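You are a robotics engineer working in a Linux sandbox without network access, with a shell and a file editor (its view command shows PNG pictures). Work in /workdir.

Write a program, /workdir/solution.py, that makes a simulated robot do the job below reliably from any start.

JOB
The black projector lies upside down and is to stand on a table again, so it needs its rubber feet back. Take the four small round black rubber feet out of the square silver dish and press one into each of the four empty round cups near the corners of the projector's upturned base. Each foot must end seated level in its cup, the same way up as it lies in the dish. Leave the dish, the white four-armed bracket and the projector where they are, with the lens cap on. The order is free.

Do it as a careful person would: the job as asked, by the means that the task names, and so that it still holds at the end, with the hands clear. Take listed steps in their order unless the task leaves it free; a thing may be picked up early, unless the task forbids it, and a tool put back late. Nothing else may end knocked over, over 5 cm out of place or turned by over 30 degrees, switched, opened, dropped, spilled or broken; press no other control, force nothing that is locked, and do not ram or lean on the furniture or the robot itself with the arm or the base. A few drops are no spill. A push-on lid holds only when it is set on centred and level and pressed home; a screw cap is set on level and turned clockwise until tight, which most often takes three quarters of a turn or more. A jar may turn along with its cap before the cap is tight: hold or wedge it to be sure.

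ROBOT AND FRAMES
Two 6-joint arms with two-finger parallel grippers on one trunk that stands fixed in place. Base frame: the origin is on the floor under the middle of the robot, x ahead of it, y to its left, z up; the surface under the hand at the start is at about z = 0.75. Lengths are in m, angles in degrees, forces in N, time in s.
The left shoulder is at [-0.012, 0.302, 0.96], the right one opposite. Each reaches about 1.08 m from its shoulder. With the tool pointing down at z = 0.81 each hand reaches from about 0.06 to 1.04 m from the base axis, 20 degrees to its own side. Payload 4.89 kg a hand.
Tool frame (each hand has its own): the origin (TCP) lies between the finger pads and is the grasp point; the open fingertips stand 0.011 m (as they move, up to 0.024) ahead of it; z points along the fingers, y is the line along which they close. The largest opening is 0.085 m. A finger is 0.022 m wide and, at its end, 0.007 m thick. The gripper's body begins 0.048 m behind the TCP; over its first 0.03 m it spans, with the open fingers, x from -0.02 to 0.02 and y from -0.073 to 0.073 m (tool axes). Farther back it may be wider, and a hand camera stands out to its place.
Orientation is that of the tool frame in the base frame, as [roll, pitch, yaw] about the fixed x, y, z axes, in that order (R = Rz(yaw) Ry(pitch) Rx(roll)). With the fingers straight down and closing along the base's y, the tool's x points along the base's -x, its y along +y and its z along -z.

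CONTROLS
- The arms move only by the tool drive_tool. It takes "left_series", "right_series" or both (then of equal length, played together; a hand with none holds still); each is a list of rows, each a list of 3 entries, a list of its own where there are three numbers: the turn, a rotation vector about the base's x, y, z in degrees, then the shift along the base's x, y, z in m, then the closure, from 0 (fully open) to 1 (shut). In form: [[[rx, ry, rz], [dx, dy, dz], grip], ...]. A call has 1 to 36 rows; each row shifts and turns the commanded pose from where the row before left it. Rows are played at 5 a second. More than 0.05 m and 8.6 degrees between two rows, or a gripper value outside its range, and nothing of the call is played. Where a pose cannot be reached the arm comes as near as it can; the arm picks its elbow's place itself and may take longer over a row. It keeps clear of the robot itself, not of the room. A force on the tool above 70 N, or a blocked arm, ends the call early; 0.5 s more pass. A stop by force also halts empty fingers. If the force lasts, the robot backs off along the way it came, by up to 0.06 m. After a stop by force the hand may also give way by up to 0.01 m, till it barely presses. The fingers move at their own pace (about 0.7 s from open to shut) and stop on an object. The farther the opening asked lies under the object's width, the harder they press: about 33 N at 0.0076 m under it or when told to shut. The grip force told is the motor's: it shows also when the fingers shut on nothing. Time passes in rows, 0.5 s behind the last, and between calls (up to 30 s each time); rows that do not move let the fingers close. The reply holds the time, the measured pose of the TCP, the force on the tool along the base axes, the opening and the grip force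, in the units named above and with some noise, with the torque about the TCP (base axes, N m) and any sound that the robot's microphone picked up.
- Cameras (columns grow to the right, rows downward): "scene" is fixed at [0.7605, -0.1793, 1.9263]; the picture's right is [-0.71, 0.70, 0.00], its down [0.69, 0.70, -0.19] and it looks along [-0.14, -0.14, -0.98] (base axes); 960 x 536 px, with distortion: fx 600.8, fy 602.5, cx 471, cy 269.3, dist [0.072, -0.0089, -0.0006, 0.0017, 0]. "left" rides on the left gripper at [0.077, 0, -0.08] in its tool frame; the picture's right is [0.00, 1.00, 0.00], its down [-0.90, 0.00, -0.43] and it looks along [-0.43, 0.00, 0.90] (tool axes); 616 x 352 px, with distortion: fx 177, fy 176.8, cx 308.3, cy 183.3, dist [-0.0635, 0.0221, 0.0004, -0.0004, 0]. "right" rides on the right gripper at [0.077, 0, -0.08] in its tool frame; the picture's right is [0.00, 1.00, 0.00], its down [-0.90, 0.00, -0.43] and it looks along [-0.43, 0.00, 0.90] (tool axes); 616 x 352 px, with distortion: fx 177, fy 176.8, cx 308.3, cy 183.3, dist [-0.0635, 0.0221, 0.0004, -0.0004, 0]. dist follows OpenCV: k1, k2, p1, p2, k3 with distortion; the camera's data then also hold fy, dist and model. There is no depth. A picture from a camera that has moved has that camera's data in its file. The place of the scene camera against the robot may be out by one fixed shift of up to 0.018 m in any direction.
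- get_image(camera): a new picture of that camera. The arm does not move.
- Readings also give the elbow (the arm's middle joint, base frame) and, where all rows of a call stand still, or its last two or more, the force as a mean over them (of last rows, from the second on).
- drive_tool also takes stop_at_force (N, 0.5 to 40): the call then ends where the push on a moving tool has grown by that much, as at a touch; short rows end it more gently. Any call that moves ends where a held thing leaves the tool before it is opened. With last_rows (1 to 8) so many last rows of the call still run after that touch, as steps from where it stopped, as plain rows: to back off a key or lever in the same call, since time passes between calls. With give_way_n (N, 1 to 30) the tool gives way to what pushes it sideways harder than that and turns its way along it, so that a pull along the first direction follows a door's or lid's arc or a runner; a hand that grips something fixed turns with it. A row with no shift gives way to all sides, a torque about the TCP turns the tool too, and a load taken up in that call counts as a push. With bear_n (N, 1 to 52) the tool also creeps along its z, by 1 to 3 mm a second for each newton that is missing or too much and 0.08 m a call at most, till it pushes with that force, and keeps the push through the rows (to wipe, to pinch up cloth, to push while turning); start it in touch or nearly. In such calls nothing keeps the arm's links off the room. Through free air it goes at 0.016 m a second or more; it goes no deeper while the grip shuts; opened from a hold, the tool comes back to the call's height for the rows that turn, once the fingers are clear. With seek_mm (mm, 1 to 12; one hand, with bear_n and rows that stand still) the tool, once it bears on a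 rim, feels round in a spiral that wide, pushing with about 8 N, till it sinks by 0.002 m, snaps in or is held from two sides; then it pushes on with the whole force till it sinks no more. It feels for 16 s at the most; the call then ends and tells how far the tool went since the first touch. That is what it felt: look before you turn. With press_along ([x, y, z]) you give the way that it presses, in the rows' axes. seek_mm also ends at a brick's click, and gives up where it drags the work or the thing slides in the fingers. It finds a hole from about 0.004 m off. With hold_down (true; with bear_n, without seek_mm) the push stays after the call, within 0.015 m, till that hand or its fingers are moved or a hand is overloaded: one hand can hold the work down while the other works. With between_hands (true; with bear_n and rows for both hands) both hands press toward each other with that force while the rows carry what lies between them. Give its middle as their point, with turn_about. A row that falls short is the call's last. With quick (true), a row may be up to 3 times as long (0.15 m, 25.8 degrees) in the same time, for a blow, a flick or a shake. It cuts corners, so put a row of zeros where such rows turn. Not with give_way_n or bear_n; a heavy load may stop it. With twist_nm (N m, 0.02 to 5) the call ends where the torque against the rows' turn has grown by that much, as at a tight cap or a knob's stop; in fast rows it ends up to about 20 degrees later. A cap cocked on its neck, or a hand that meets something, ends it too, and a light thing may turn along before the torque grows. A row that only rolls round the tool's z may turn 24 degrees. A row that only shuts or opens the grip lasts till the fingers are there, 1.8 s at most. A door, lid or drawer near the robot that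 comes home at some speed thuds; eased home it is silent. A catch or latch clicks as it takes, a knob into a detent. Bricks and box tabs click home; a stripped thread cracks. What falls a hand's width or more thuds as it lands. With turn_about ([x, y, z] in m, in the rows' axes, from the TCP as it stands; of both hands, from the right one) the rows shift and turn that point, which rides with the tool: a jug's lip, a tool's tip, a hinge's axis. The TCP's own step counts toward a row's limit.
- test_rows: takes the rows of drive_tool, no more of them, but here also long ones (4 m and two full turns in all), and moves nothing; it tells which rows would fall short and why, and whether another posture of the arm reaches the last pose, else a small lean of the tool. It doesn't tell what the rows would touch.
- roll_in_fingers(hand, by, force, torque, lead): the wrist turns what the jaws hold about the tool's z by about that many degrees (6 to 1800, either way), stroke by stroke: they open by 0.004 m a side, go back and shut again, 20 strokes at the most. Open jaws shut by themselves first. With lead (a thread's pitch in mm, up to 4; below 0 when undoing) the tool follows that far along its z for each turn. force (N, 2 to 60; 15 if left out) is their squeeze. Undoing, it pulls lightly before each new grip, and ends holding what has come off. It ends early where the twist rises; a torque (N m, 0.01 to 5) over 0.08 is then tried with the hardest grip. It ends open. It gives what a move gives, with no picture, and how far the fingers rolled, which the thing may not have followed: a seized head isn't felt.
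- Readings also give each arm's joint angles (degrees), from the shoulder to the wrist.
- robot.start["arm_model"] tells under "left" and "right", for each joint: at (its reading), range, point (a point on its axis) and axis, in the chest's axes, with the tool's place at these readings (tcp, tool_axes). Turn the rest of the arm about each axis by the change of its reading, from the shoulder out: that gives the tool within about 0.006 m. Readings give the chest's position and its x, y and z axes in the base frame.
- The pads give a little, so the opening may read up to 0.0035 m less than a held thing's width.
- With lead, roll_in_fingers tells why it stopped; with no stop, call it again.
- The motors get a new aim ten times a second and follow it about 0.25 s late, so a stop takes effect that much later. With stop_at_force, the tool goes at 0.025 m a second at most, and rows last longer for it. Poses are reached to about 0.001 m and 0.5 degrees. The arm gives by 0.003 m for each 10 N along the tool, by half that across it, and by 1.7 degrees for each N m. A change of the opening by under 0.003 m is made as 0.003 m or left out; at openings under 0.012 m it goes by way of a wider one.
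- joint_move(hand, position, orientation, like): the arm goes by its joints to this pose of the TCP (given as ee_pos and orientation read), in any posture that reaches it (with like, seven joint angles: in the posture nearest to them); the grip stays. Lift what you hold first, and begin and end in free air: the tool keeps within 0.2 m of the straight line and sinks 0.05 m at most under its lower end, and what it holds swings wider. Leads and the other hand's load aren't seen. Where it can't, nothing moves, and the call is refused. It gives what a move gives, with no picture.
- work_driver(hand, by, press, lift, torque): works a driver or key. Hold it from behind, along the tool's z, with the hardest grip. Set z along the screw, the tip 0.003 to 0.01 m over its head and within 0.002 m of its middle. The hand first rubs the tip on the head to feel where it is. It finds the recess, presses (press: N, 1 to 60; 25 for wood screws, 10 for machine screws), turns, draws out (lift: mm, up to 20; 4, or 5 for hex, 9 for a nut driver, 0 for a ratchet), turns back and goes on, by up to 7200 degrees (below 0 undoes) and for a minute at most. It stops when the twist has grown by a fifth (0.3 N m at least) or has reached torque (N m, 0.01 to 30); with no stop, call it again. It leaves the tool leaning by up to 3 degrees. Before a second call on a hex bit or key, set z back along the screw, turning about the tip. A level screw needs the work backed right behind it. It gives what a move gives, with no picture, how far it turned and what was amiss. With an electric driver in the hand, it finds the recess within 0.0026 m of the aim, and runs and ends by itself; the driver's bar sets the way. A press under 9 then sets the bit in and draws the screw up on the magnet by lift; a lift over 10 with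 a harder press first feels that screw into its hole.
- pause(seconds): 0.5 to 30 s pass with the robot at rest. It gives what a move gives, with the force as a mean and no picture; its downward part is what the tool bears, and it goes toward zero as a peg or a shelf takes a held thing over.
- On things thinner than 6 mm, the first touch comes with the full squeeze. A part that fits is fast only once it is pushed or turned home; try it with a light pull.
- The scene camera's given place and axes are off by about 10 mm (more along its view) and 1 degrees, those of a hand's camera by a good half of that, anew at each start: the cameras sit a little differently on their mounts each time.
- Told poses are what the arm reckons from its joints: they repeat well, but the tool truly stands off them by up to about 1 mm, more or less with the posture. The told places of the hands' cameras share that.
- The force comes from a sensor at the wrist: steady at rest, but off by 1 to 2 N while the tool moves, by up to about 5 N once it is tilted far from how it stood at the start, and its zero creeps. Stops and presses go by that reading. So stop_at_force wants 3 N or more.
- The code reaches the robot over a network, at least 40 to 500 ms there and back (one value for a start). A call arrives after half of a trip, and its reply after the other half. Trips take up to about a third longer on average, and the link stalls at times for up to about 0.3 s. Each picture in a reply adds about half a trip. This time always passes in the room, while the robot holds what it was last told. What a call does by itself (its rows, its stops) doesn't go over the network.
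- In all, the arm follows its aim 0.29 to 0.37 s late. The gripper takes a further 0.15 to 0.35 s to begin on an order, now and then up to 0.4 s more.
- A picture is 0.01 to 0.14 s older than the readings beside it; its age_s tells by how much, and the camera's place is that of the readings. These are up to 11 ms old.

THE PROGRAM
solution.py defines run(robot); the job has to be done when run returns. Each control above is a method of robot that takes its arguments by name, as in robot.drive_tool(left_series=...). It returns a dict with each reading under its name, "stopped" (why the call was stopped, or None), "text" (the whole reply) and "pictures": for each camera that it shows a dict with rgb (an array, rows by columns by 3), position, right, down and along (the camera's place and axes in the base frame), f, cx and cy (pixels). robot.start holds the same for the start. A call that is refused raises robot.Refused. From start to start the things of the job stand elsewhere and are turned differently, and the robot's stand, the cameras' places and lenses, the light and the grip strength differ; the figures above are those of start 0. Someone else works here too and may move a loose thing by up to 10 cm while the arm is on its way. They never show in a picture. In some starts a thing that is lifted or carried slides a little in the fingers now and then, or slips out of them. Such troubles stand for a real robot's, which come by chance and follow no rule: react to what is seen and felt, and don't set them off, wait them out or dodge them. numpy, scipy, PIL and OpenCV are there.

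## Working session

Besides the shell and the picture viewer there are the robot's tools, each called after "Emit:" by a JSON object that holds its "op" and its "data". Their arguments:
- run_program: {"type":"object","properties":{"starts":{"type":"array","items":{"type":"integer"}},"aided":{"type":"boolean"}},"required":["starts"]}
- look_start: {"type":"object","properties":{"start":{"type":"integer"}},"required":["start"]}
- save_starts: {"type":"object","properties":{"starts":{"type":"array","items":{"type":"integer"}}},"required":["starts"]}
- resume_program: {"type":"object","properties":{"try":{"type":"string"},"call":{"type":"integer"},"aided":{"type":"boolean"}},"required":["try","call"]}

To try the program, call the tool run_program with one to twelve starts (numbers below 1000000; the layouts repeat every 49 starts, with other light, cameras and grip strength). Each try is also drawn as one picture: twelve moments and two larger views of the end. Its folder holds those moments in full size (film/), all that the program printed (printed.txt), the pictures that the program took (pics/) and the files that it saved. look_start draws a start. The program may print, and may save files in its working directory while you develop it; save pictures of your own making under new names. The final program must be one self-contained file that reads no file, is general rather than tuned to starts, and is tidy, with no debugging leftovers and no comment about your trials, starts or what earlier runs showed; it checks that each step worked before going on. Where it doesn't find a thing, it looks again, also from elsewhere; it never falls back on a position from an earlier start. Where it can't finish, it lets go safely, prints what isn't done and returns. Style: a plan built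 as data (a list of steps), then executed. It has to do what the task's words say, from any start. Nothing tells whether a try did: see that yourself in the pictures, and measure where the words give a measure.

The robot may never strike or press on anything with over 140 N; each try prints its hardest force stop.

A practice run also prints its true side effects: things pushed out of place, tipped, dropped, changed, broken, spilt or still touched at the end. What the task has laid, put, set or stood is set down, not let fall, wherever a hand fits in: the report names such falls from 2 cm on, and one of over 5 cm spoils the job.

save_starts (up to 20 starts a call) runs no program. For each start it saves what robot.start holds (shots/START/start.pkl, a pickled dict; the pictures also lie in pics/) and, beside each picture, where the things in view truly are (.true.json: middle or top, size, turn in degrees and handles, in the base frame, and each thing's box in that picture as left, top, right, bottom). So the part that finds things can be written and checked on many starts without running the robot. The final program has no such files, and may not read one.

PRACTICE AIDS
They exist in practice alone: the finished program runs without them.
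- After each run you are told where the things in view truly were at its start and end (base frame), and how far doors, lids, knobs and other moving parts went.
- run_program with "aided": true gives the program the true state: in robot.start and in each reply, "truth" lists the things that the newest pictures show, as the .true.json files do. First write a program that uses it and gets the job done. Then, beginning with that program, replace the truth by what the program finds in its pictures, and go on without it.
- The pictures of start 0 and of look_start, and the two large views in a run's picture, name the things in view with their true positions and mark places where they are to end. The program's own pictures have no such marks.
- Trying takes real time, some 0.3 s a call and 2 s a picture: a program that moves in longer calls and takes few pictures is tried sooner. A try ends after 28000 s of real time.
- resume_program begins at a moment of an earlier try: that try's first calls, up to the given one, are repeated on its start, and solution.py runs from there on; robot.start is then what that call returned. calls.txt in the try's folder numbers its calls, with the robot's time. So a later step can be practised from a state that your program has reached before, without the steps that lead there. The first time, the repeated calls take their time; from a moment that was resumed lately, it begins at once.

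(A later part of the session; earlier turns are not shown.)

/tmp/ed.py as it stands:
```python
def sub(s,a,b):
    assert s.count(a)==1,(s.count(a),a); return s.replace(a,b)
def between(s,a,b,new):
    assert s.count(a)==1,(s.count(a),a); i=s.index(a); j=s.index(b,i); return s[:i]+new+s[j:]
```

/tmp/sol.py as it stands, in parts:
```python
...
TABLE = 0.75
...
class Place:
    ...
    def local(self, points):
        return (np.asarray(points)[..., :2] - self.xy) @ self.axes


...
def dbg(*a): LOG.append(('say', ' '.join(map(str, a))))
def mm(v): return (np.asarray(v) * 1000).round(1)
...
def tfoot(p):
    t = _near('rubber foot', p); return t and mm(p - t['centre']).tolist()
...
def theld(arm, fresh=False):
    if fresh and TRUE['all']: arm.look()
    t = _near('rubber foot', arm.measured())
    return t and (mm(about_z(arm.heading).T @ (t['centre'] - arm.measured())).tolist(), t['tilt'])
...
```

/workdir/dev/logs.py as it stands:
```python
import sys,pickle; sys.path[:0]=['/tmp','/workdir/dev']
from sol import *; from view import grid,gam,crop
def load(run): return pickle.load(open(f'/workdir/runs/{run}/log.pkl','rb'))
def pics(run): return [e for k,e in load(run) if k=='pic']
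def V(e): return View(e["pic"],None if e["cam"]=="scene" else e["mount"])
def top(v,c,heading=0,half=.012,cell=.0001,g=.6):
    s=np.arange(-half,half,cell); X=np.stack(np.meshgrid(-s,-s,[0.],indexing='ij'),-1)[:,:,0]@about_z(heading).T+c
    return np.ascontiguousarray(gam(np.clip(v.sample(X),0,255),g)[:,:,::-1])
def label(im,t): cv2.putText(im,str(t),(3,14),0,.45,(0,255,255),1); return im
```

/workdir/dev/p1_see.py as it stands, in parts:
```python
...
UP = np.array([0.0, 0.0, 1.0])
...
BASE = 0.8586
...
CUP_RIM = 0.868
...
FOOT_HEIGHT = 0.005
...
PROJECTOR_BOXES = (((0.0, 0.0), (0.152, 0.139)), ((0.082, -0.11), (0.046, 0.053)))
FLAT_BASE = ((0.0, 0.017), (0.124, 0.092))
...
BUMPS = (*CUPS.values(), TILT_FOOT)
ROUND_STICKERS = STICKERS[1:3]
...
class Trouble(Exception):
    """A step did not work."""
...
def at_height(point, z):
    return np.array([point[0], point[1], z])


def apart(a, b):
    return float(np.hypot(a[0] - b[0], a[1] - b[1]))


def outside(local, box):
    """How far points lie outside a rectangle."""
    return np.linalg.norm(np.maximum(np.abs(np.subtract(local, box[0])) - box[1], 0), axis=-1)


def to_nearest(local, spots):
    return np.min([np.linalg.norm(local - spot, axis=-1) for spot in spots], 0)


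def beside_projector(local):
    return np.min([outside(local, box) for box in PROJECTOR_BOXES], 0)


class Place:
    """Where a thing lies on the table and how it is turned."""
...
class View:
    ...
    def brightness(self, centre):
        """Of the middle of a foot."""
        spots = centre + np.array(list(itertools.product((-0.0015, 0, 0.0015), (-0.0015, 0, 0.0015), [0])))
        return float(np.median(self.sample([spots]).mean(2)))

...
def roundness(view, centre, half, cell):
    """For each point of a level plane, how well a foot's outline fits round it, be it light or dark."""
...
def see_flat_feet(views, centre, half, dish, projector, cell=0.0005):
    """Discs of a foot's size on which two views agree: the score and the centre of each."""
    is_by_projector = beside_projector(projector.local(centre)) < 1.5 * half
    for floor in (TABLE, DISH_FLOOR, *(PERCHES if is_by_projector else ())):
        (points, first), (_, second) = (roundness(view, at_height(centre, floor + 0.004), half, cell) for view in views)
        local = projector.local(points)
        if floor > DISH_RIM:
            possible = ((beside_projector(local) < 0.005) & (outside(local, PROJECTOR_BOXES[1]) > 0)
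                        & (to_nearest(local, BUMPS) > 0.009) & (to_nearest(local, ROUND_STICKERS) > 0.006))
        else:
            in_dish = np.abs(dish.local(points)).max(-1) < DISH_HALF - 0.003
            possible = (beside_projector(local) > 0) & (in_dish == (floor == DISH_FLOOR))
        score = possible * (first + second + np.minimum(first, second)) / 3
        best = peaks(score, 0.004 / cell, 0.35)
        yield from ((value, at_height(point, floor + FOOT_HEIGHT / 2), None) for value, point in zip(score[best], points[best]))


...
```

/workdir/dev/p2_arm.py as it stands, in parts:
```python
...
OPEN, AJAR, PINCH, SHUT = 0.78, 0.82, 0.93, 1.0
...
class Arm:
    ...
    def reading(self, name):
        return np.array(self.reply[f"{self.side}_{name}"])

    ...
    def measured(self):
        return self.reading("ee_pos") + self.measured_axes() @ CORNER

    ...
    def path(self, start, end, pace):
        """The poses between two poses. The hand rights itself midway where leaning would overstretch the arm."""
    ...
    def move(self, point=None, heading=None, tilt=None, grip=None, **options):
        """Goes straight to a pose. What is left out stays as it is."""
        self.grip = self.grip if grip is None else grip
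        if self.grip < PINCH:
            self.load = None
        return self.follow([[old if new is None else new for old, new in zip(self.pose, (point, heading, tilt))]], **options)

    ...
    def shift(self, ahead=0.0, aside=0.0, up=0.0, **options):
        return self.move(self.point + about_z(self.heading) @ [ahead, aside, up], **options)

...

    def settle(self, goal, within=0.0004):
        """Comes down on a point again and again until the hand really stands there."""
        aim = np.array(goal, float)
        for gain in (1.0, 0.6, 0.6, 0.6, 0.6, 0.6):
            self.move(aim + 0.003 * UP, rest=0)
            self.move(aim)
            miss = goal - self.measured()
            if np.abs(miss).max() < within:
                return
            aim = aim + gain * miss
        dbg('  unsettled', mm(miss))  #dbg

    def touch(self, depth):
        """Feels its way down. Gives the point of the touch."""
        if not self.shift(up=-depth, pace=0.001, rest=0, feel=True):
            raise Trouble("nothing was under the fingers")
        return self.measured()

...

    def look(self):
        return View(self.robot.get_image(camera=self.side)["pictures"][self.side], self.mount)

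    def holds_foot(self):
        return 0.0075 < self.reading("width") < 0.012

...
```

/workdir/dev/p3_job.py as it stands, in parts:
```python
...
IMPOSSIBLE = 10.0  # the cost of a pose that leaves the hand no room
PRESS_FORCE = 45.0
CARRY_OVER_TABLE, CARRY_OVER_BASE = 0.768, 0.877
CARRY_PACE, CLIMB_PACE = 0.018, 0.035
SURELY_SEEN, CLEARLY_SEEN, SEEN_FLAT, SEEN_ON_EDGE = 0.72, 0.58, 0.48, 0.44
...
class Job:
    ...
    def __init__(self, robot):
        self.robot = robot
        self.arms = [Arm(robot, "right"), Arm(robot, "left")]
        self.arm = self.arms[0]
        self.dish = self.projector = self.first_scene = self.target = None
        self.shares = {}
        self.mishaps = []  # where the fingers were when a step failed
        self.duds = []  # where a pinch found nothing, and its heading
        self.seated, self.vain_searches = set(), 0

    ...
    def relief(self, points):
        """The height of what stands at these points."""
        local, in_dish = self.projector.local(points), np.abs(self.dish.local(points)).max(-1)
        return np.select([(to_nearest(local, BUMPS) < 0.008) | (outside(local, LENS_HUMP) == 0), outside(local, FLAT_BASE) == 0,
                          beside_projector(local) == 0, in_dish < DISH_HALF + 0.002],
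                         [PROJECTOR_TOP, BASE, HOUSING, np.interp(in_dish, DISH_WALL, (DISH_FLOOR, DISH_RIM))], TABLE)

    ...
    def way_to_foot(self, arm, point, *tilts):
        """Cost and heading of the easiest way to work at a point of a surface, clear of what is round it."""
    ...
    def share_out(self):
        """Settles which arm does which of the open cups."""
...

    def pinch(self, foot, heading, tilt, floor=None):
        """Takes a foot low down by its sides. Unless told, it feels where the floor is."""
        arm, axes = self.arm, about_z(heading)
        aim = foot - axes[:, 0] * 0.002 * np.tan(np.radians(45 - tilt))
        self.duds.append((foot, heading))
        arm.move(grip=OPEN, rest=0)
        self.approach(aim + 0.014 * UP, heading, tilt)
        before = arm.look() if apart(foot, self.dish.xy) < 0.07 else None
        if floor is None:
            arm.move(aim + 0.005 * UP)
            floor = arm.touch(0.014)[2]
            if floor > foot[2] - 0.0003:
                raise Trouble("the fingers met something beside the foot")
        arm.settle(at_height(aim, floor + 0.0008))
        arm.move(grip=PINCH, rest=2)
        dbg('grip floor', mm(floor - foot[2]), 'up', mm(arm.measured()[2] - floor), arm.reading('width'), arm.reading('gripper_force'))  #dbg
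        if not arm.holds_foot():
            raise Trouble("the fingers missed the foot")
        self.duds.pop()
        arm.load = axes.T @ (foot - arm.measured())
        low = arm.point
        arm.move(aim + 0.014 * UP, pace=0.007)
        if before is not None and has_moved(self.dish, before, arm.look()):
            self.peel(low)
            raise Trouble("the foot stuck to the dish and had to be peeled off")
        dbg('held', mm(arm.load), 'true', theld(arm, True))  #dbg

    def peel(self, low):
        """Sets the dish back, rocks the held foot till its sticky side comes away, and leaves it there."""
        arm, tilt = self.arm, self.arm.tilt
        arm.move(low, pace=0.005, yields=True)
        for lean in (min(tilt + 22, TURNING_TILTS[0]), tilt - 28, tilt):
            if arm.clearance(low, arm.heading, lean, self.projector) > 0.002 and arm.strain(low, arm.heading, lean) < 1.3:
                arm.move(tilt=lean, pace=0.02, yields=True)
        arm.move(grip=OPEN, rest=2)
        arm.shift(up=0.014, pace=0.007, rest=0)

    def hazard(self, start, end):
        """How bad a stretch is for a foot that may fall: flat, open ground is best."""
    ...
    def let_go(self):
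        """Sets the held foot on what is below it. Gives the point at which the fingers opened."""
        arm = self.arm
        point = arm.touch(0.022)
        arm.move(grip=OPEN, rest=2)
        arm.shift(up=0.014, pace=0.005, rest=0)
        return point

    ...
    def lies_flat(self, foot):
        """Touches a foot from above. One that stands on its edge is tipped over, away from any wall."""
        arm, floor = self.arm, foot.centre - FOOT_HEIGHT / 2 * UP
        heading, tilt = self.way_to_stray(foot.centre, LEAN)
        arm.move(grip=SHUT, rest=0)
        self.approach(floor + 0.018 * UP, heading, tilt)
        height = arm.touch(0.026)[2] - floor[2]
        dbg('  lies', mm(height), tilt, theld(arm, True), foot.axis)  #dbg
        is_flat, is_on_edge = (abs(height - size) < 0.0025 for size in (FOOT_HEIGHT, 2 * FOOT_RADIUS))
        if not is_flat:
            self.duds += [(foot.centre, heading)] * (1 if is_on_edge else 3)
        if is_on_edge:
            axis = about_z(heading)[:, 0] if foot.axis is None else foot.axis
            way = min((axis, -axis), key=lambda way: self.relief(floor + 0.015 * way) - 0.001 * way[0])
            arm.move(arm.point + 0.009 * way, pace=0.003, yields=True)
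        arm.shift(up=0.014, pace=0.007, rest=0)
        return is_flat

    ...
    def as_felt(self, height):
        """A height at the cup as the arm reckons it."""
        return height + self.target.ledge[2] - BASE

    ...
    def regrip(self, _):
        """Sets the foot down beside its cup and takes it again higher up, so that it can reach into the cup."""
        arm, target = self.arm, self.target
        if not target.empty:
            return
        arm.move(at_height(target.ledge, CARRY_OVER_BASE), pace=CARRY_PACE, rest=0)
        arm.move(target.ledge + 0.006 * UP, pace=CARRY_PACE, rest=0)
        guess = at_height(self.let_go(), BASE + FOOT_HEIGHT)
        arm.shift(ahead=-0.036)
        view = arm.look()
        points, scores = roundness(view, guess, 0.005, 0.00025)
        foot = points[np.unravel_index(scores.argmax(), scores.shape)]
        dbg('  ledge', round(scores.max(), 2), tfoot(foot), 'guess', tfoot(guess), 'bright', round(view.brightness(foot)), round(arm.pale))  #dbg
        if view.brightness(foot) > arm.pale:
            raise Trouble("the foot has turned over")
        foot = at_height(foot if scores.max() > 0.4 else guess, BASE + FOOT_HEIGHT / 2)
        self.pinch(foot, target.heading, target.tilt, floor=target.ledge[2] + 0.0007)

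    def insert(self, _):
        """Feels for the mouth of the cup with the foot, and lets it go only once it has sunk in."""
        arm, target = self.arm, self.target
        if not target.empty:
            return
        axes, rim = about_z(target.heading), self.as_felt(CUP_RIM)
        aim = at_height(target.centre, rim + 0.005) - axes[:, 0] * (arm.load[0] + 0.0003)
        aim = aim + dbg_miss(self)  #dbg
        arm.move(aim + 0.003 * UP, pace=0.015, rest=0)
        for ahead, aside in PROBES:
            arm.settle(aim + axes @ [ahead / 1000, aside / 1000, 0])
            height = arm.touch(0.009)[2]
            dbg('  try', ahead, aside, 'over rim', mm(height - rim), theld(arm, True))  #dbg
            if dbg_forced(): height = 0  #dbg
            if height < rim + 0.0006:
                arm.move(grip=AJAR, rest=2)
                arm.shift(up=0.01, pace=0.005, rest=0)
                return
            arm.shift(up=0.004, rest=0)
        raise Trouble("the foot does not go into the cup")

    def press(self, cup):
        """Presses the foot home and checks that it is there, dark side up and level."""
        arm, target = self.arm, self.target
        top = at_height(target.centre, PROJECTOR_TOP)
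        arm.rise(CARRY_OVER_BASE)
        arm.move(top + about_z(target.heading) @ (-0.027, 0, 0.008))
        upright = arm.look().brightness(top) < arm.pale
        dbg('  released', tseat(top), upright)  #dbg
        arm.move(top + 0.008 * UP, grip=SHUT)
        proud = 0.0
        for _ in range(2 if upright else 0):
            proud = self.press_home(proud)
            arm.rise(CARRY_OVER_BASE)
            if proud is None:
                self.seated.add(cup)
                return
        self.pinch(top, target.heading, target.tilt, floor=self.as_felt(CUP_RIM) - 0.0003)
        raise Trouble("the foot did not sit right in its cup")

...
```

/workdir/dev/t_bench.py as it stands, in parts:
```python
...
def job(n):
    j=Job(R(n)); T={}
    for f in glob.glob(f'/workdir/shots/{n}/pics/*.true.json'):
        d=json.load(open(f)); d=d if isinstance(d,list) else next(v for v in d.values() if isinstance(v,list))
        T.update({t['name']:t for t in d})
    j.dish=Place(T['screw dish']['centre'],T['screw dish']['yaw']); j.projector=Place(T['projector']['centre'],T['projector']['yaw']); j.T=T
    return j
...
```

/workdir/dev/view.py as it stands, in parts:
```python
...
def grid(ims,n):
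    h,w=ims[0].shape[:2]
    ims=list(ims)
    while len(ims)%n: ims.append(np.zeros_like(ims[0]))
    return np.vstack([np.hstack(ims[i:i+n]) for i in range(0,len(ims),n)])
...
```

```bash
cd /workdir; grep -v "dish score\|^  cup\|^projector\|^dish\|  cal\|level\|^moved\|  held" runs/031_start21/dbg.txt | sed 's/np.float64//g; s/\(\.[0-9][0-9]\)[0-9]\{8,\}/\1/g' | cut -c1-170 | sed -n '141,260p' | grep -v "\[\]$"; echo; grep "inspect" runs/031_start14/dbg.txt | sed 's/\(\.[0-9][0-9]\)[0-9]\{8,\}/\1/g' | cut -c1-150 | head -40
```

```text
  bench 0.57 [0. 0.] 240
  way 3.51 40 -57 40.0
STOP None [ 0.  -0.7  8. ] 0.0192
TROUBLE fetch left arm: it fell short of its aim at [0.9371 0.1477 0.8595] [([0.969, 0.049, 0.868], 0), ([0.814, 0.014, 0.868], 0), ([0.918, 0.272, 0.868], 0)]
== measure vent side front 1048.2
STOP None [-1.1  0.1 -8.4] 0.0
TROUBLE measure left arm: it fell short of its aim at [0.7548 0.1962 0.9316] [([0.969, 0.049, 0.868], 0), ([0.814, 0.014, 0.868], 0), ([0.918, 0.272, 0.868], 0)]
== measure vent side front 1053.8
== fetch vent side front 1068.3
  inspect [0.7548 0.1962 0.847 ] 0.06 [('F', 0.49, 0, [-38.2, 122.7, -9.5])]
  inspect [0.9371 0.1477 0.8586] 0.06 [('F', 0.76, 0, [14.1, -112.3, 0.5]), ('F', 0.76, 0, [-34.4, 98.7, -21.5]), ('F', 0.67, 0, [-2.4, 38.7, 4.5])]
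  bench 0.58 [0. 0.] 240
  way 0.02 20 -37 40.0
TROUBLE fetch nothing was under the fingers at [0.932  0.1597 0.8593] [([0.969, 0.049, 0.868], 0), ([0.814, 0.014, 0.868], 0), ([0.918, 0.272, 0.868], 0)]
== measure vent side front 1108.6
== fetch vent side front 1123.3
  inspect [0.9319 0.1598 0.8586] 0.06 [('F', 0.82, 0, [12.4, -113.2, -1.5]), ('F', 0.75, 0, [-32.6, 99.3, -19.5]), ('F', 0.50, 1, [-19.6, 65.8, -13.5])]
  inspect [0.9304 0.1588 0.8586] 0.008 [('F', 0.49, 0, [12.4, -113.2, 4.5])]
  bench 0.57 [0. 0.] 240
  way 2.94 60 -77 40.0
TROUBLE fetch the fingers met something beside the foot at [0.9375 0.1489 0.8591] [([0.969, 0.049, 0.868], 0), ([0.814, 0.014, 0.868], 0), ([0.918, 0.272, 0.868], 0)]
== measure vent side front 1158.3
== fetch vent side front 1173.5
  inspect [0.9364 0.1485 0.8586] 0.06 [('F', 0.69, 0, [9.9, -114.5, 2.5])]
  inspect [0.9279 0.1575 0.8586] 0.008 [('F', 0.51, 0, [11.9, -113.0, 4.5])]
  inspect [0.7548 0.1962 0.847 ] 0.06 [('F', 0.5, 1, [-103.2, -45.3, 0.5]), ('F', 0.49, 0, [-38.2, 122.2, -9.5])]
  inspect [0.8148 0.2267 0.8586] 0.008 [('F', 0.49, 1, [-95.2, -44.3, 0.5])]
  inspect [ 0.6981 -0.0554  0.75  ] 0.06 [('F', 0.69, 1, [0.1, 0.1, -2.5])]
  inspect [ 0.6961 -0.0549  0.75  ] 0.008 [('E', 0.61, 1, [1.1, 1.1, -2.5])]
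  way 0.97 300 -337 40.0
  lies 8.9 40.0 ([133.3, 15.9, 109.1], 0) [0.7071 0.7071 0.    ]
  inspect [ 0.6971 -0.0539  0.75  ] 0.06 [('F', 0.83, 0, [0.6, 0.6, 0.5])]
  inspect [ 0.6896 -0.0574  0.75  ] 0.008 [('F', 0.87, 0, [0.6, 1.1, 0.5])]
  bench 0.57 [0. 0.] 240
  way 0.71 270 -307 40.0
grip floor -2.0 up 1.2 0.01 19.7
held [-0.  -0.1  0.8] true ([-2.0, 0.2, 0.9], 180)
  inspect [ 0.5822 -0.0018  0.7538] 0.06 [('F', 0.55, 0, [1.2, 2.2, 0.3])]
  inspect [ 0.5822 -0.0018  0.7538] 0.008 [('F', 0.64, 0, [0.2, 1.7, 0.3])]
  way 0.1 40 -79 40.0
  lies 5.2 40.0 ([29.3, 231.3, 109.0], 0) None
  bench 0.57 [0. 0.] 240
  unsettled [-0.3 -0.3 -0.8]
grip floor -2.2 up 0.6 0.01 19.4
held [-1.3  0.6  1.6] true ([-2.8, 0.2, 2.3], 180)
  turned ([9.4, 0.3, -14.7], 0)
  inspect [ 0.5824 -0.0025  0.7538] 0.02 [('F', 0.91, 1, [0.9, 0.5, -0.7])]
foot 1 [0.6, 0.7, -0.7] 5.0 0.96
  unsettled [-0.1 -0.5  0.1]
grip floor -2.2 up 0.6 0.0104 18.1
held [ 0.6 -0.2  1.6] true ([1.4, 0.2, 2.0], 0)
== carry vent side front 1430.3
== regrip vent side front 1437.8
  ledge 0.92 [0.6, 0.6, 1.6] guess [-0.6, 1.1, 1.6] bright 58 141
grip floor -1.2 up 0.8 0.0104 19.4
held [0.4 0.3 0.4] true ([-0.5, 0.3, 0.7], 2)
== insert vent side front 1458.6
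  try 0 0 over rim -0.1 ([-0.5, 0.2, 0.5], 2)
== press vent side front 1469.7
  released ([0.0, 0.0, 3.0], 0) True
  pressed 42.8 [-8.4  1.7 40.5]
  heights [-0.3 -0.1] ([155.0, 36.0, 3.0], 0)
END [([0.969, 0.049, 0.868], 0), ([0.814, 0.014, 0.868], 0), ([0.918, 0.272, 0.868], 0), ([0.764, 0.236, 0.868], 0)]

  inspect [0.7604 0.338  0.8586] 0.06 [('F', 0.56, 0, [-35.1, 168.5, 2.5]), ('F', 0.55, 0, [-24.1, 165.5, -23.5])]
  inspect [0.7429 0.3795 0.8586] 0.008 []
  inspect [0.7539 0.3765 0.8586] 0.008 []
  inspect [ 0.63   -0.048   0.7538] 0.06 [('F', 0.50, 0, None), ('E', 0.48, 0, None)]
  inspect [ 0.5945 -0.082   0.7538] 0.008 []
  inspect [ 0.644  -0.013   0.7538] 0.008 []
  inspect [0.6567 0.2947 0.8586] 0.03 []
  inspect [0.6883 0.2878 0.8586] 0.03 []
  inspect [0.665  0.3098 0.8586] 0.03 []
  inspect [0.7954 0.1244 0.847 ] 0.03 []
  inspect [0.5653 0.1939 0.8586] 0.07 []
  inspect [0.5593 0.3237 0.8586] 0.07 []
  inspect [0.6652 0.1985 0.8586] 0.07 [('F', 0.50, 1, [-75.3, -44.0, -17.5]), ('F', 0.50, 1, [-100.3, -30.0, 4.5]), ('F', 0.50, 1, [-90.3, -46.0, -17.
  inspect [0.7027 0.167  0.847 ] 0.008 []
  inspect [0.6777 0.181  0.847 ] 0.008 []
  inspect [0.6592 0.3284 0.8586] 0.07 [('F', 0.69, 0, [114.2, -9.1, -21.5]), ('F', 0.68, 0, [123.2, -1.1, 2.5]), ('F', 0.47, 1, [93.2, -73.6, -11.5])]
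  inspect [0.6572 0.3499 0.8586] 0.008 []
  inspect [0.6662 0.3579 0.8586] 0.008 []
  inspect [0.7651 0.2031 0.8586] 0.07 []
  inspect [0.7591 0.333  0.8586] 0.07 [('F', 0.64, 0, [-74.4, -12.0, 118.5]), ('F', 0.51, 0, [-62.9, -14.5, 92.5])]
  inspect [0.63  0.052 0.75 ] 0.06 [('E', 0.49, 1, [-95.0, -226.0, -115.5])]
  inspect [ 0.683 -0.015  0.75 ] 0.008 []
  inspect [0.73  0.052 0.75 ] 0.06 []
  inspect [ 0.73  -0.048  0.75 ] 0.06 [('F', 0.47, 1, [-66.5, -225.5, -115.5])]
  inspect [ 0.7115 -0.0145  0.75  ] 0.008 []
  inspect [ 0.63  -0.148  0.75 ] 0.06 []
  inspect [ 0.6626 -0.0605  0.7538] 0.06 []
  inspect [0.7604 0.338  0.8586] 0.06 [('F', 0.56, 0, [-74.6, -12.0, 120.5]), ('F', 0.52, 0, [-63.1, -15.0, 92.5])]
  inspect [0.7424 0.379  0.8586] 0.008 []
  inspect [0.7539 0.376  0.8586] 0.008 []
  inspect [ 0.63   -0.048   0.7538] 0.06 [('E', 0.46, 0, [95.0, -213.0, -111.7])]
  inspect [ 0.646  -0.013   0.7538] 0.008 []
  inspect [0.6404 0.2896 0.8586] 0.03 [('F', 0.5, 1, [88.9, -41.9, -11.5])]
  inspect [0.6319 0.3171 0.8586] 0.008 []
  inspect [0.6885 0.2882 0.8586] 0.03 []
  inspect [0.6541 0.2868 0.8586] 0.03 []
  inspect [0.5655 0.1943 0.8586] 0.07 []
  inspect [0.5594 0.3241 0.8586] 0.07 []
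  inspect [0.6654 0.199  0.8586] 0.07 [('F', 0.50, 1, [-91.6, -45.5, -15.5]), ('F', 0.49, 1, [-75.1, -44.0, -17.5]), ('F', 0.49, 0, [99.9, -1.5, -5.5]
  inspect [0.6864 0.1655 0.847 ] 0.008 []
```

```bash
cd /workdir; cat > /tmp/a.py <<'E'
import re,glob,numpy as np
num=lambda s:[float(x) for x in re.findall(r'-?\d+\.?\d*',s)]
rows=[]
for f in sorted(glob.glob('runs/031_*/dbg.txt')):
    L=open(f).read().replace('np.float64','').split('\n'); i=0
    for i,l in enumerate(L):
        if l.startswith('== regrip'):
            r=dict(s=f[14:16],tries=[],slip=0)
            for m in L[i+1:]:
                if m.startswith('== press') or m.startswith('== measure'): break
                if m.startswith('grip'): v=num(m); r['up']=v[1]; r['w']=v[2]; r['F']=v[3]
                if m.startswith('held'): v=num(m); r['load']=v[:3]; r['true']=v[3:]
                if m.startswith('  try'): v=num(m); r['tries'].append(v[2]); r.setdefault('at',v[3:])
                if m.startswith('TROUBLE'): r['slip']=1
            if 'up' in r: rows.append(r)
print(len(rows)); print('up',np.sort([r['up'] for r in rows]))
d=np.array([np.subtract(r['true'][:3],r['load']) for r in rows if len(r.get('true',[]))==4]); print('true-load',d.mean(0).round(2),d.std(0).round(2),len(d))
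d=np.array([r['true'][:3] for r in rows if len(r.get('true',[]))==4]); print('true',d.mean(0).round(2),d.std(0).round(2))
d=np.array([r['load'] for r in rows if 'load' in r]); print('load',d.mean(0).round(2),d.std(0).round(2))
print('last try',np.sort([r['tries'][-1] for r in rows if r['tries']]))
for r in rows:
    if r['slip'] or len(r['tries'])>1 or r['w']<0.0098: print(r)
E
python3 /tmp/a.py; grep -h "released" runs/031_*/dbg.txt | sed 's/np.float64//g' | sort | uniq -c | sort -rn | head -20; grep -h heights runs/031_*/dbg.txt | grep -o "^  heights \[[^]]*\]" | tr -d '[]' | awk '{m=$2>$3?$2:$3; print m}' | sort -n | tr '\n' ' '; grep -c unsettled runs/031_*/dbg.txt | tr '\n' ' '
```

```text
48
up [0.2 0.4 0.4 0.4 0.4 0.5 0.5 0.6 0.6 0.6 0.6 0.6 0.7 0.7 0.7 0.7 0.7 0.7
 0.7 0.7 0.8 0.8 0.8 0.8 0.8 0.8 0.9 0.9 1.  1.  1.  1.  1.  1.1 1.1 1.1
 1.1 1.1 1.2 1.2 1.2 1.2 1.2 1.2 1.3 1.3 1.4 1.6]
true-load [ 0.31 -0.03  0.44] [0.71 0.67 0.33] 47
true [ 0.49 -0.04  1.23] [0.74 0.57 0.63]
load [ 0.18 -0.01  0.79] [0.23 0.32 0.57]
last try [-0.4 -0.3 -0.2 -0.2 -0.1 -0.1 -0.1 -0.1 -0.1 -0.1 -0.1 -0.1 -0.  -0.
  0.   0.   0.   0.  -0.   0.1  0.1  0.1  0.1  0.1  0.1  0.1  0.1  0.1
  0.1  0.1  0.1  0.1  0.1  0.1  0.1  0.1  0.2  0.2  0.2  0.2  0.2  0.3
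  0.3  0.3  0.4]
{'s': '14', 'tries': [], 'slip': 1, 'up': 1.4, 'w': 0.0096, 'F': 21.4}
{'s': '23', 'tries': [], 'slip': 1, 'up': 1.1, 'w': 0.0097, 'F': 21.8, 'load': [0.6, 0.0, 0.5], 'true': [1.6, 0.0, 1.1, 1.0]}
{'s': '26', 'tries': [], 'slip': 1, 'up': 1.2, 'w': 0.0096, 'F': 27.1, 'load': [0.5, 0.2, 0.1], 'true': [0.8, 0.1, 0.1, 3.0]}
     16   released ([0.0, 0.0, 3.0], 0) True
      9   released ([0.0, 1.0, 3.0], 0) True
      6   released ([-1.0, 0.0, 3.0], 0) True
      5   released ([0.0, -1.0, 3.0], 0) True
      2   released ([1.0, 0.0, 4.0], 10) True
      2   released ([1.0, 0.0, 3.0], 0) True
      1   released ([1.0, 1.0, 3.0], 0) True
      1   released ([1.0, -1.0, 3.0], 0) True
      1   released ([0.0, 1.0, 4.0], 10) True
      1   released ([0.0, 0.0, 4.0], 10) True
      1   released ([0.0, -2.0, 5.0], 43) True
      1   released ([-1.0, 0.0, 4.0], 10) True
      1   released ([-1.0, -1.0, 3.0], 0) True
-0.4 -0.3 -0.2 -0.2 -0.2 -0.2 -0.2 -0.2 -0.2 -0.2 -0.1 -0.1 -0.1 -0.1 -0.1 -0.1 -0.1 -0.1 -0.1 -0.1 -0.1 -0.1 -0.1 -0. -0. -0. -0. -0. -0. -0. 0. 0. 0. 0. 0. 0.1 0.1 0.1 0.1 0.1 0.1 0.1 0.1 0.1 0.2 0.2 0.2 1.7 runs/031_start14/dbg.txt:0 runs/031_start15/dbg.txt:2 runs/031_start17/dbg.txt:0 runs/031_start18/dbg.txt:1 runs/031_start19/dbg.txt:2 runs/031_start20/dbg.txt:2 runs/031_start21/dbg.txt:4 runs/031_start22/dbg.txt:0 runs/031_start23/dbg.txt:0 runs/031_start25/dbg.txt:1 runs/031_start26/dbg.txt:3 runs/031_start27/dbg.txt:2 
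```

```bash
cd /workdir; cat > /tmp/a.py <<'E'
import re,glob,numpy as np,collections
num=lambda s:[float(x) for x in re.findall(r'-?\d+\.?\d*',s)]
for f in sorted(glob.glob('runs/031_*/dbg.txt')+glob.glob('runs/019_*/dbg.txt')):
    st=''; out=collections.defaultdict(list)
    for l in open(f):
        if l.startswith('=='): st=l.split()[1]
        if l.startswith('grip'): v=num(l); out[st[0]].append('%.1f/%d/%d'%(v[1],v[2]*1e4+.5,v[3]))
    print(f[5:16],' F:',*out['f'][:5],' R:',*out['r'])
E
python3 /tmp/a.py
```

```text
019_start0/  F: 0.4/104/20 0.2/104/20 0.6/104/20 0.2/104/20 0.4/104/20  R: 0.2/99/20 0.2/104/20 1.0/104/20 0.2/104/20
019_start10  F: 0.4/101/22 0.3/104/22 0.4/104/22 0.2/104/22 0.0/101/22  R: 0.5/101/21 -0.0/104/21 1.5/101/16 0.3/101/21
019_start12  F: 0.1/105/22 0.2/100/22 0.6/105/22 0.1/105/23  R: 0.4/100/23 0.2/100/22 0.9/100/22 0.7/100/23
019_start13  F: 0.0/104/11 0.3/100/11 0.3/100/11 0.8/100/10  R: 0.2/95/20 0.2/100/14 0.7/100/14 0.1/100/13
019_start6/  F: 1.2/100/22 0.6/104/23 0.0/104/23 0.4/104/23  R: 0.5/100/22 0.6/100/23 0.6/104/23 0.5/104/23
019_start8/  F: 0.5/105/27 0.3/105/27 0.4/101/27 0.4/105/27 0.9/77/4  R: -0.1/105/27 0.4/101/26 0.3/105/27
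031_start14  F: 1.1/101/20 0.6/101/20 0.6/103/19 0.9/103/21  R: 1.4/96/21 1.2/101/21 0.7/103/21 1.0/101/21
031_start15  F: 1.1/99/20 0.7/99/20 0.5/99/20 1.0/105/21  R: 1.2/99/19 0.7/99/20 1.2/99/19 1.3/99/22
031_start17  F: 0.5/104/22 1.1/104/21 0.9/101/20 0.4/101/21  R: 1.1/101/21 0.7/101/21 1.0/101/13 0.6/101/20
031_start18  F: 0.6/103/26 0.9/103/26 0.9/103/26 0.6/100/26  R: 0.7/100/26 1.1/100/26 1.2/100/27 0.8/100/26
031_start19  F: 1.2/100/21 0.7/100/21 1.1/100/20 1.1/100/21  R: 0.5/100/20 0.2/100/22 0.8/100/23 0.7/104/22
031_start20  F: 0.9/104/12 0.9/104/13 0.6/104/12 0.0/104/13  R: 0.4/104/23 1.2/104/23 0.4/104/23 1.3/100/25
031_start21  F: 0.5/100/19 0.9/104/20 0.4/100/19 1.1/104/20 0.9/96/21  R: 1.6/100/17 1.0/100/19 0.9/104/18 0.8/104/19
031_start22  F: 0.7/104/10 1.0/104/10 1.1/104/10 0.7/104/10  R: 0.9/101/19 0.8/101/19 0.8/104/18 0.6/101/19
031_start23  F: 0.7/105/11 0.5/105/11 1.0/105/11 0.9/105/11  R: 0.7/101/20 1.1/97/21 1.0/101/21 0.4/105/20
031_start25  F: 0.8/101/20 0.7/104/10 1.2/101/19 0.8/104/10  R: 0.5/101/19 0.6/104/19 0.4/101/19 0.8/101/19
031_start26  F: 0.6/100/25 1.1/100/25 0.8/100/25 0.6/104/25  R: 0.6/100/25 0.7/100/25 0.6/100/24 1.2/96/27
031_start27  F: 0.7/100/24 0.7/100/24 0.8/100/23 0.9/104/22  R: 1.1/100/24 0.7/100/23 1.1/100/23 1.0/104/21
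```

```bash
cd /workdir; cp dev/p1_see.py dev/p1_v5.py; cp dev/p2_arm.py dev/p2_v5.py; cp dev/p3_job.py dev/p3_v5.py; cat > /tmp/e.py <<'E'
from ed import *
P='/workdir/dev/p3_job.py'; s=open(P).read()
s=sub(s,'''    def pinch(self, foot, heading, tilt, floor=None):
        """Takes a foot low down by its sides. Unless told, it feels where the floor is."""
''','''    def pinch(self, foot, heading, tilt, height=None, least_width=0.0):
        """Takes a foot by its sides, at a height or else just over the floor as it is felt.

        A grip that reads narrow has only the foot's edge. Then it lets go again and gives False.
        """
''')
s=between(s,'''        if floor is None:
            arm.move(aim + 0.005 * UP)''','''        self.duds.pop()''','''        if height is None:
            arm.move(aim + 0.005 * UP)
            height = arm.touch(0.014)[2] + PINCH_HEIGHT
            if height > foot[2] + 0.0003:
                raise Trouble("the fingers met something beside the foot")
        arm.settle(at_height(aim, height))
        arm.move(grip=PINCH, rest=2)
        dbg('grip floor', mm(height - foot[2]), 'up', mm(arm.measured()[2] - height), arm.reading('width'), arm.reading('gripper_force'))  #dbg
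        if not arm.holds_foot():
            raise Trouble("the fingers missed the foot")
        if arm.reading("width") < least_width:
            arm.release()
            return False
''')
s=sub(s,'''        dbg('held', mm(arm.load), 'true', theld(arm, True))  #dbg
''','''        dbg('held', mm(arm.load), 'true', theld(arm, True))  #dbg
        return True
''')
s=sub(s,'''        arm.move(grip=OPEN, rest=2)
        arm.shift(up=0.014, pace=0.007, rest=0)

    def hazard''','''        arm.release()

    def hazard''')
s=sub(s,'''        arm = self.arm
        point = arm.touch(0.022)
        arm.move(grip=OPEN, rest=2)
        arm.shift(up=0.014, pace=0.005, rest=0)
        return point
''','''        point = self.arm.touch(0.022)
        self.arm.release()
        return point
''')
s=sub(s,'''                arm.move(grip=AJAR, rest=2)
                arm.shift(up=0.01, pace=0.005, rest=0)
                return
''','''                arm.release(AJAR)
                return
''')
s=between(s,'''        guess = at_height(self.let_go(), BASE + FOOT_HEIGHT)''','''    def insert''','''        foot = self.let_go()
        for height, least_width in ((0.0012, FIRM_WIDTH), (0.001, FIRM_WIDTH), (0.0008, 0.0)):
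            arm.shift(ahead=-0.036)
            view = arm.look()
            points, scores = roundness(view, at_height(foot, BASE + FOOT_HEIGHT), 0.005, 0.00025)
            seen = points[np.unravel_index(scores.argmax(), scores.shape)]
            dbg('  ledge', round(scores.max(), 2), tfoot(seen), 'guess', tfoot(foot), 'bright', round(view.brightness(seen)), round(arm.pale))  #dbg
            if view.brightness(seen) > arm.pale:
                raise Trouble("the foot has turned over")
            foot = at_height(seen if scores.max() > 0.4 else foot, BASE + FOOT_HEIGHT / 2)
            if self.pinch(foot, target.heading, target.tilt, target.ledge[2] + height, least_width):
                return

''')
s=sub(s,"self.pinch(top, target.heading, target.tilt, floor=self.as_felt(CUP_RIM) - 0.0003)","self.pinch(top, target.heading, target.tilt, self.as_felt(CUP_RIM) + 0.0005)")
s=sub(s,"PRESS_FORCE = 45.0\n","PRESS_FORCE = 45.0\nPINCH_HEIGHT, FIRM_WIDTH = 0.0006, 0.0098\n")
s=sub(s,"arm.move(arm.point + 0.009 * way, pace=0.003, yields=True)","arm.move(arm.point + 0.009 * way - 0.001 * UP, pace=0.003, yields=True)")
open(P,'w').write(s)

P='/workdir/dev/p2_arm.py'; s=open(P).read()
s=sub(s,'''    def look(self):''','''    def release(self, grip=OPEN):
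        self.move(grip=grip, rest=2)
        self.shift(up=0.014, pace=0.005, rest=0)

    def look(self):''')
s=sub(s,'''    def settle(self, goal, within=0.0004):''','''    def settle(self, goal, within=(0.00045, 0.00045, 0.0003)):''')
s=sub(s,"for gain in (1.0, 0.6, 0.6, 0.6, 0.6, 0.6):","for gain in (1.0, 0.6, 0.6, *[0.4] * 7):")
s=sub(s,"if np.abs(miss).max() < within:","if np.all(np.abs(miss) < within):")
open(P,'w').write(s)

P='/workdir/dev/p1_see.py'; s=open(P).read()
s=sub(s,'''            possible = ((beside_projector(local) < 0.005) & (outside(local, PROJECTOR_BOXES[1]) > 0)
                        & (to_nearest(local, BUMPS) > 0.009) & (to_nearest(local, ROUND_STICKERS) > 0.006))
''','''            possible = ((beside_projector(local) < 0.005) & (outside(local, PROJECTOR_BOXES[1]) > 0)
                        & (to_nearest(local, BUMPS) > 0.009) & (to_nearest(local, ROUND_STICKERS) > 0.008)
                        & ((outside(local, FLAT_BASE) > 0) | (abs(floor - BASE) < 0.0015)))
''')
open(P,'w').write(s)
E
PYTHONPATH=/tmp python3 /tmp/e.py; dev/build.sh dev; cat dev/t_bench.py; cat > /tmp/a.py <<'E'
import sys; sys.path[:0]=['/workdir/dev']
from logs import *
P=[e for e in pics('031_start21') if 'inspect' in e['where']]
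import json
pr=Place((.85,.139),-77)
es=[e for e in P if apart(e['point'],(.72,.22))<.15][:1]+[e for e in P if apart(e['point'],(.70,.07))<.12][:1]+[e for e in P if apart(e['point'],(.70,-.055))<.12][:2]
cv2.imwrite('/tmp/v.png',grid([np.ascontiguousarray(gam(e['pic']['rgb'],.55)[:,:,::-1]) for e in es],2))
E
python3 /tmp/a.py
```

```text
1444 ../solution.py
import sys,pickle,json,glob; sys.path[:0]=['/tmp','/workdir/dev']
import sol; from sol import *
sol.FOOT_SWINGS=(12,)+tuple(range(20,310,10))
class R:
    def __init__(s,n): s.start=pickle.load(open(f'/workdir/shots/{n}/start.pkl','rb'))
def job(n):
    j=Job(R(n)); T={}
    for f in glob.glob(f'/workdir/shots/{n}/pics/*.true.json'):
        d=json.load(open(f)); d=d if isinstance(d,list) else next(v for v in d.values() if isinstance(v,list))
        T.update({t['name']:t for t in d})
    j.dish=Place(T['screw dish']['centre'],T['screw dish']['yaw']); j.projector=Place(T['projector']['centre'],T['projector']['yaw']); j.T=T
    return j
if __name__=='__main__':
    j=job(13); a=j.arms[1]
    print('hit', [round(a.clearance(np.array([.638,0,.798]),a.heading_at([.638,0],s),5,j.projector),3) for s in range(20,310,40)], j.way_to_foot(a,np.array([.638,0,.75]),5.0))
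    for n in range(40):
        j=job(n); j.share_out(); used=set(a.side[0] for a in j.shares.values()); out=[]
        for a in j.arms:
            c,h=j.way_to_foot(a,j.dish.point((0,0),DISH_FLOOR),69,-8)
            if a.side[0] in used and c>1.0: out.append('%s %.1f/%d'%(a.side[0],c,a.swing_at(j.dish.xy,h)))
        if out: print(n,used,out,[round(j.way_to_foot(a,j.dish.point((0,0),DISH_FLOOR),69,-8)[0],1) for a in j.arms], (j.projector.xy-j.dish.xy).round(2))
```

View /tmp/v.png

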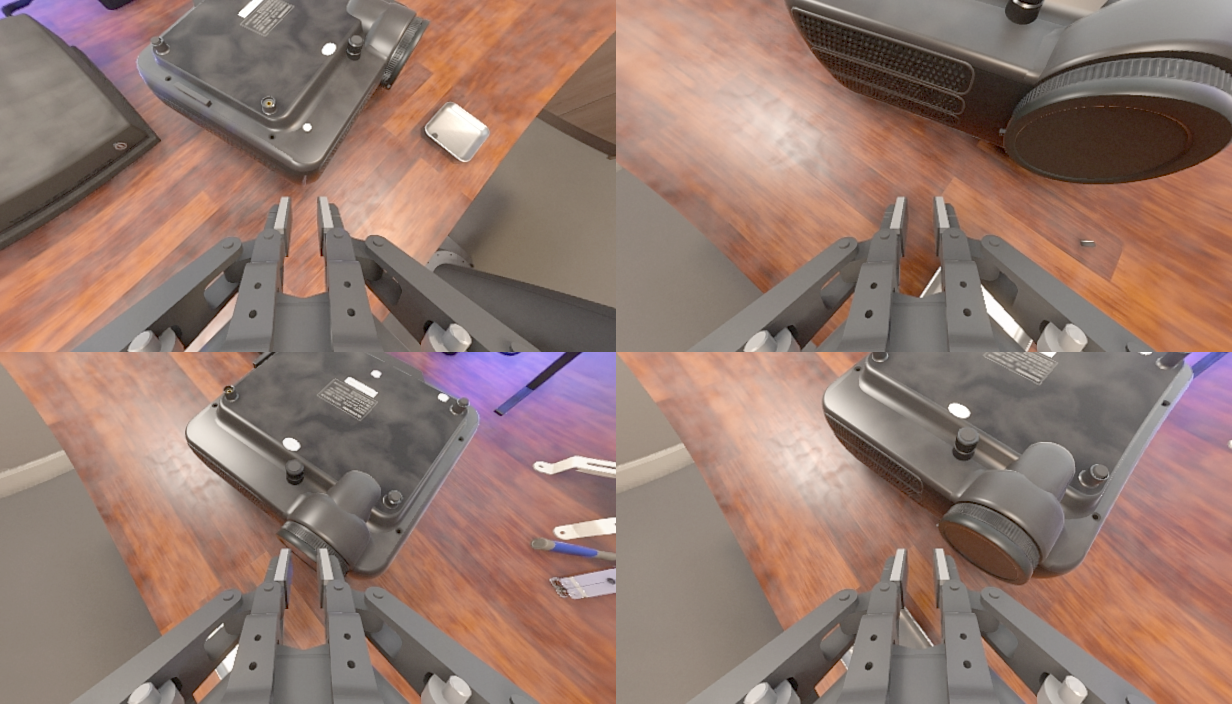

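```bash
cd /workdir; cat > dev/t_wall.py <<'E'
import sys; sys.path[:0]=['/workdir/dev']
from t_bench import *
res=collections.defaultdict(list)
for n in range(0,40,3):
    j=job(n); j.share_out(); a=collections.Counter(j.shares.values()).most_common(1)[0][0]; b=[x for x in j.arms if x is not a][0]
    lane=np.linspace(j.dish.xy,j.projector.xy,400); u=(j.projector.xy-j.dish.xy)/apart(j.projector.xy,j.dish.xy); v=np.array([-u[1],u[0]])
    for off in (-.05,.05):
        d=beside_projector(j.projector.local(lane+v*off))
        for want in (6,10,15,22,35):
            p=at_height((lane+v*off)[np.argmin(abs(d-want/1000)+(d==0))],TABLE)
            if j.relief(p)!=TABLE: continue
            c={t:j.way_to_foot(a,p,t)[0] for t in (40,58,69,20)}; o=min(j.way_to_foot(b,p,t)[0] for t in (58,69))
            res[want].append([min(c[40],c[58],c[20])<10,min(c.values())<10,min(o,*c.values())<10])
for w in res: print(w,len(res[w]),np.mean(res[w],0).round(2))
E
time python3 dev/t_wall.py
```

```text
6 28 [0. 0. 0.]
10 28 [0.   0.04 0.07]
15 28 [0.54 0.57 0.68]
22 28 [0.86 0.86 0.96]
35 28 [1. 1. 1.]
real	0m27.951s
user	0m28.024s
sys	0m0.048s
```

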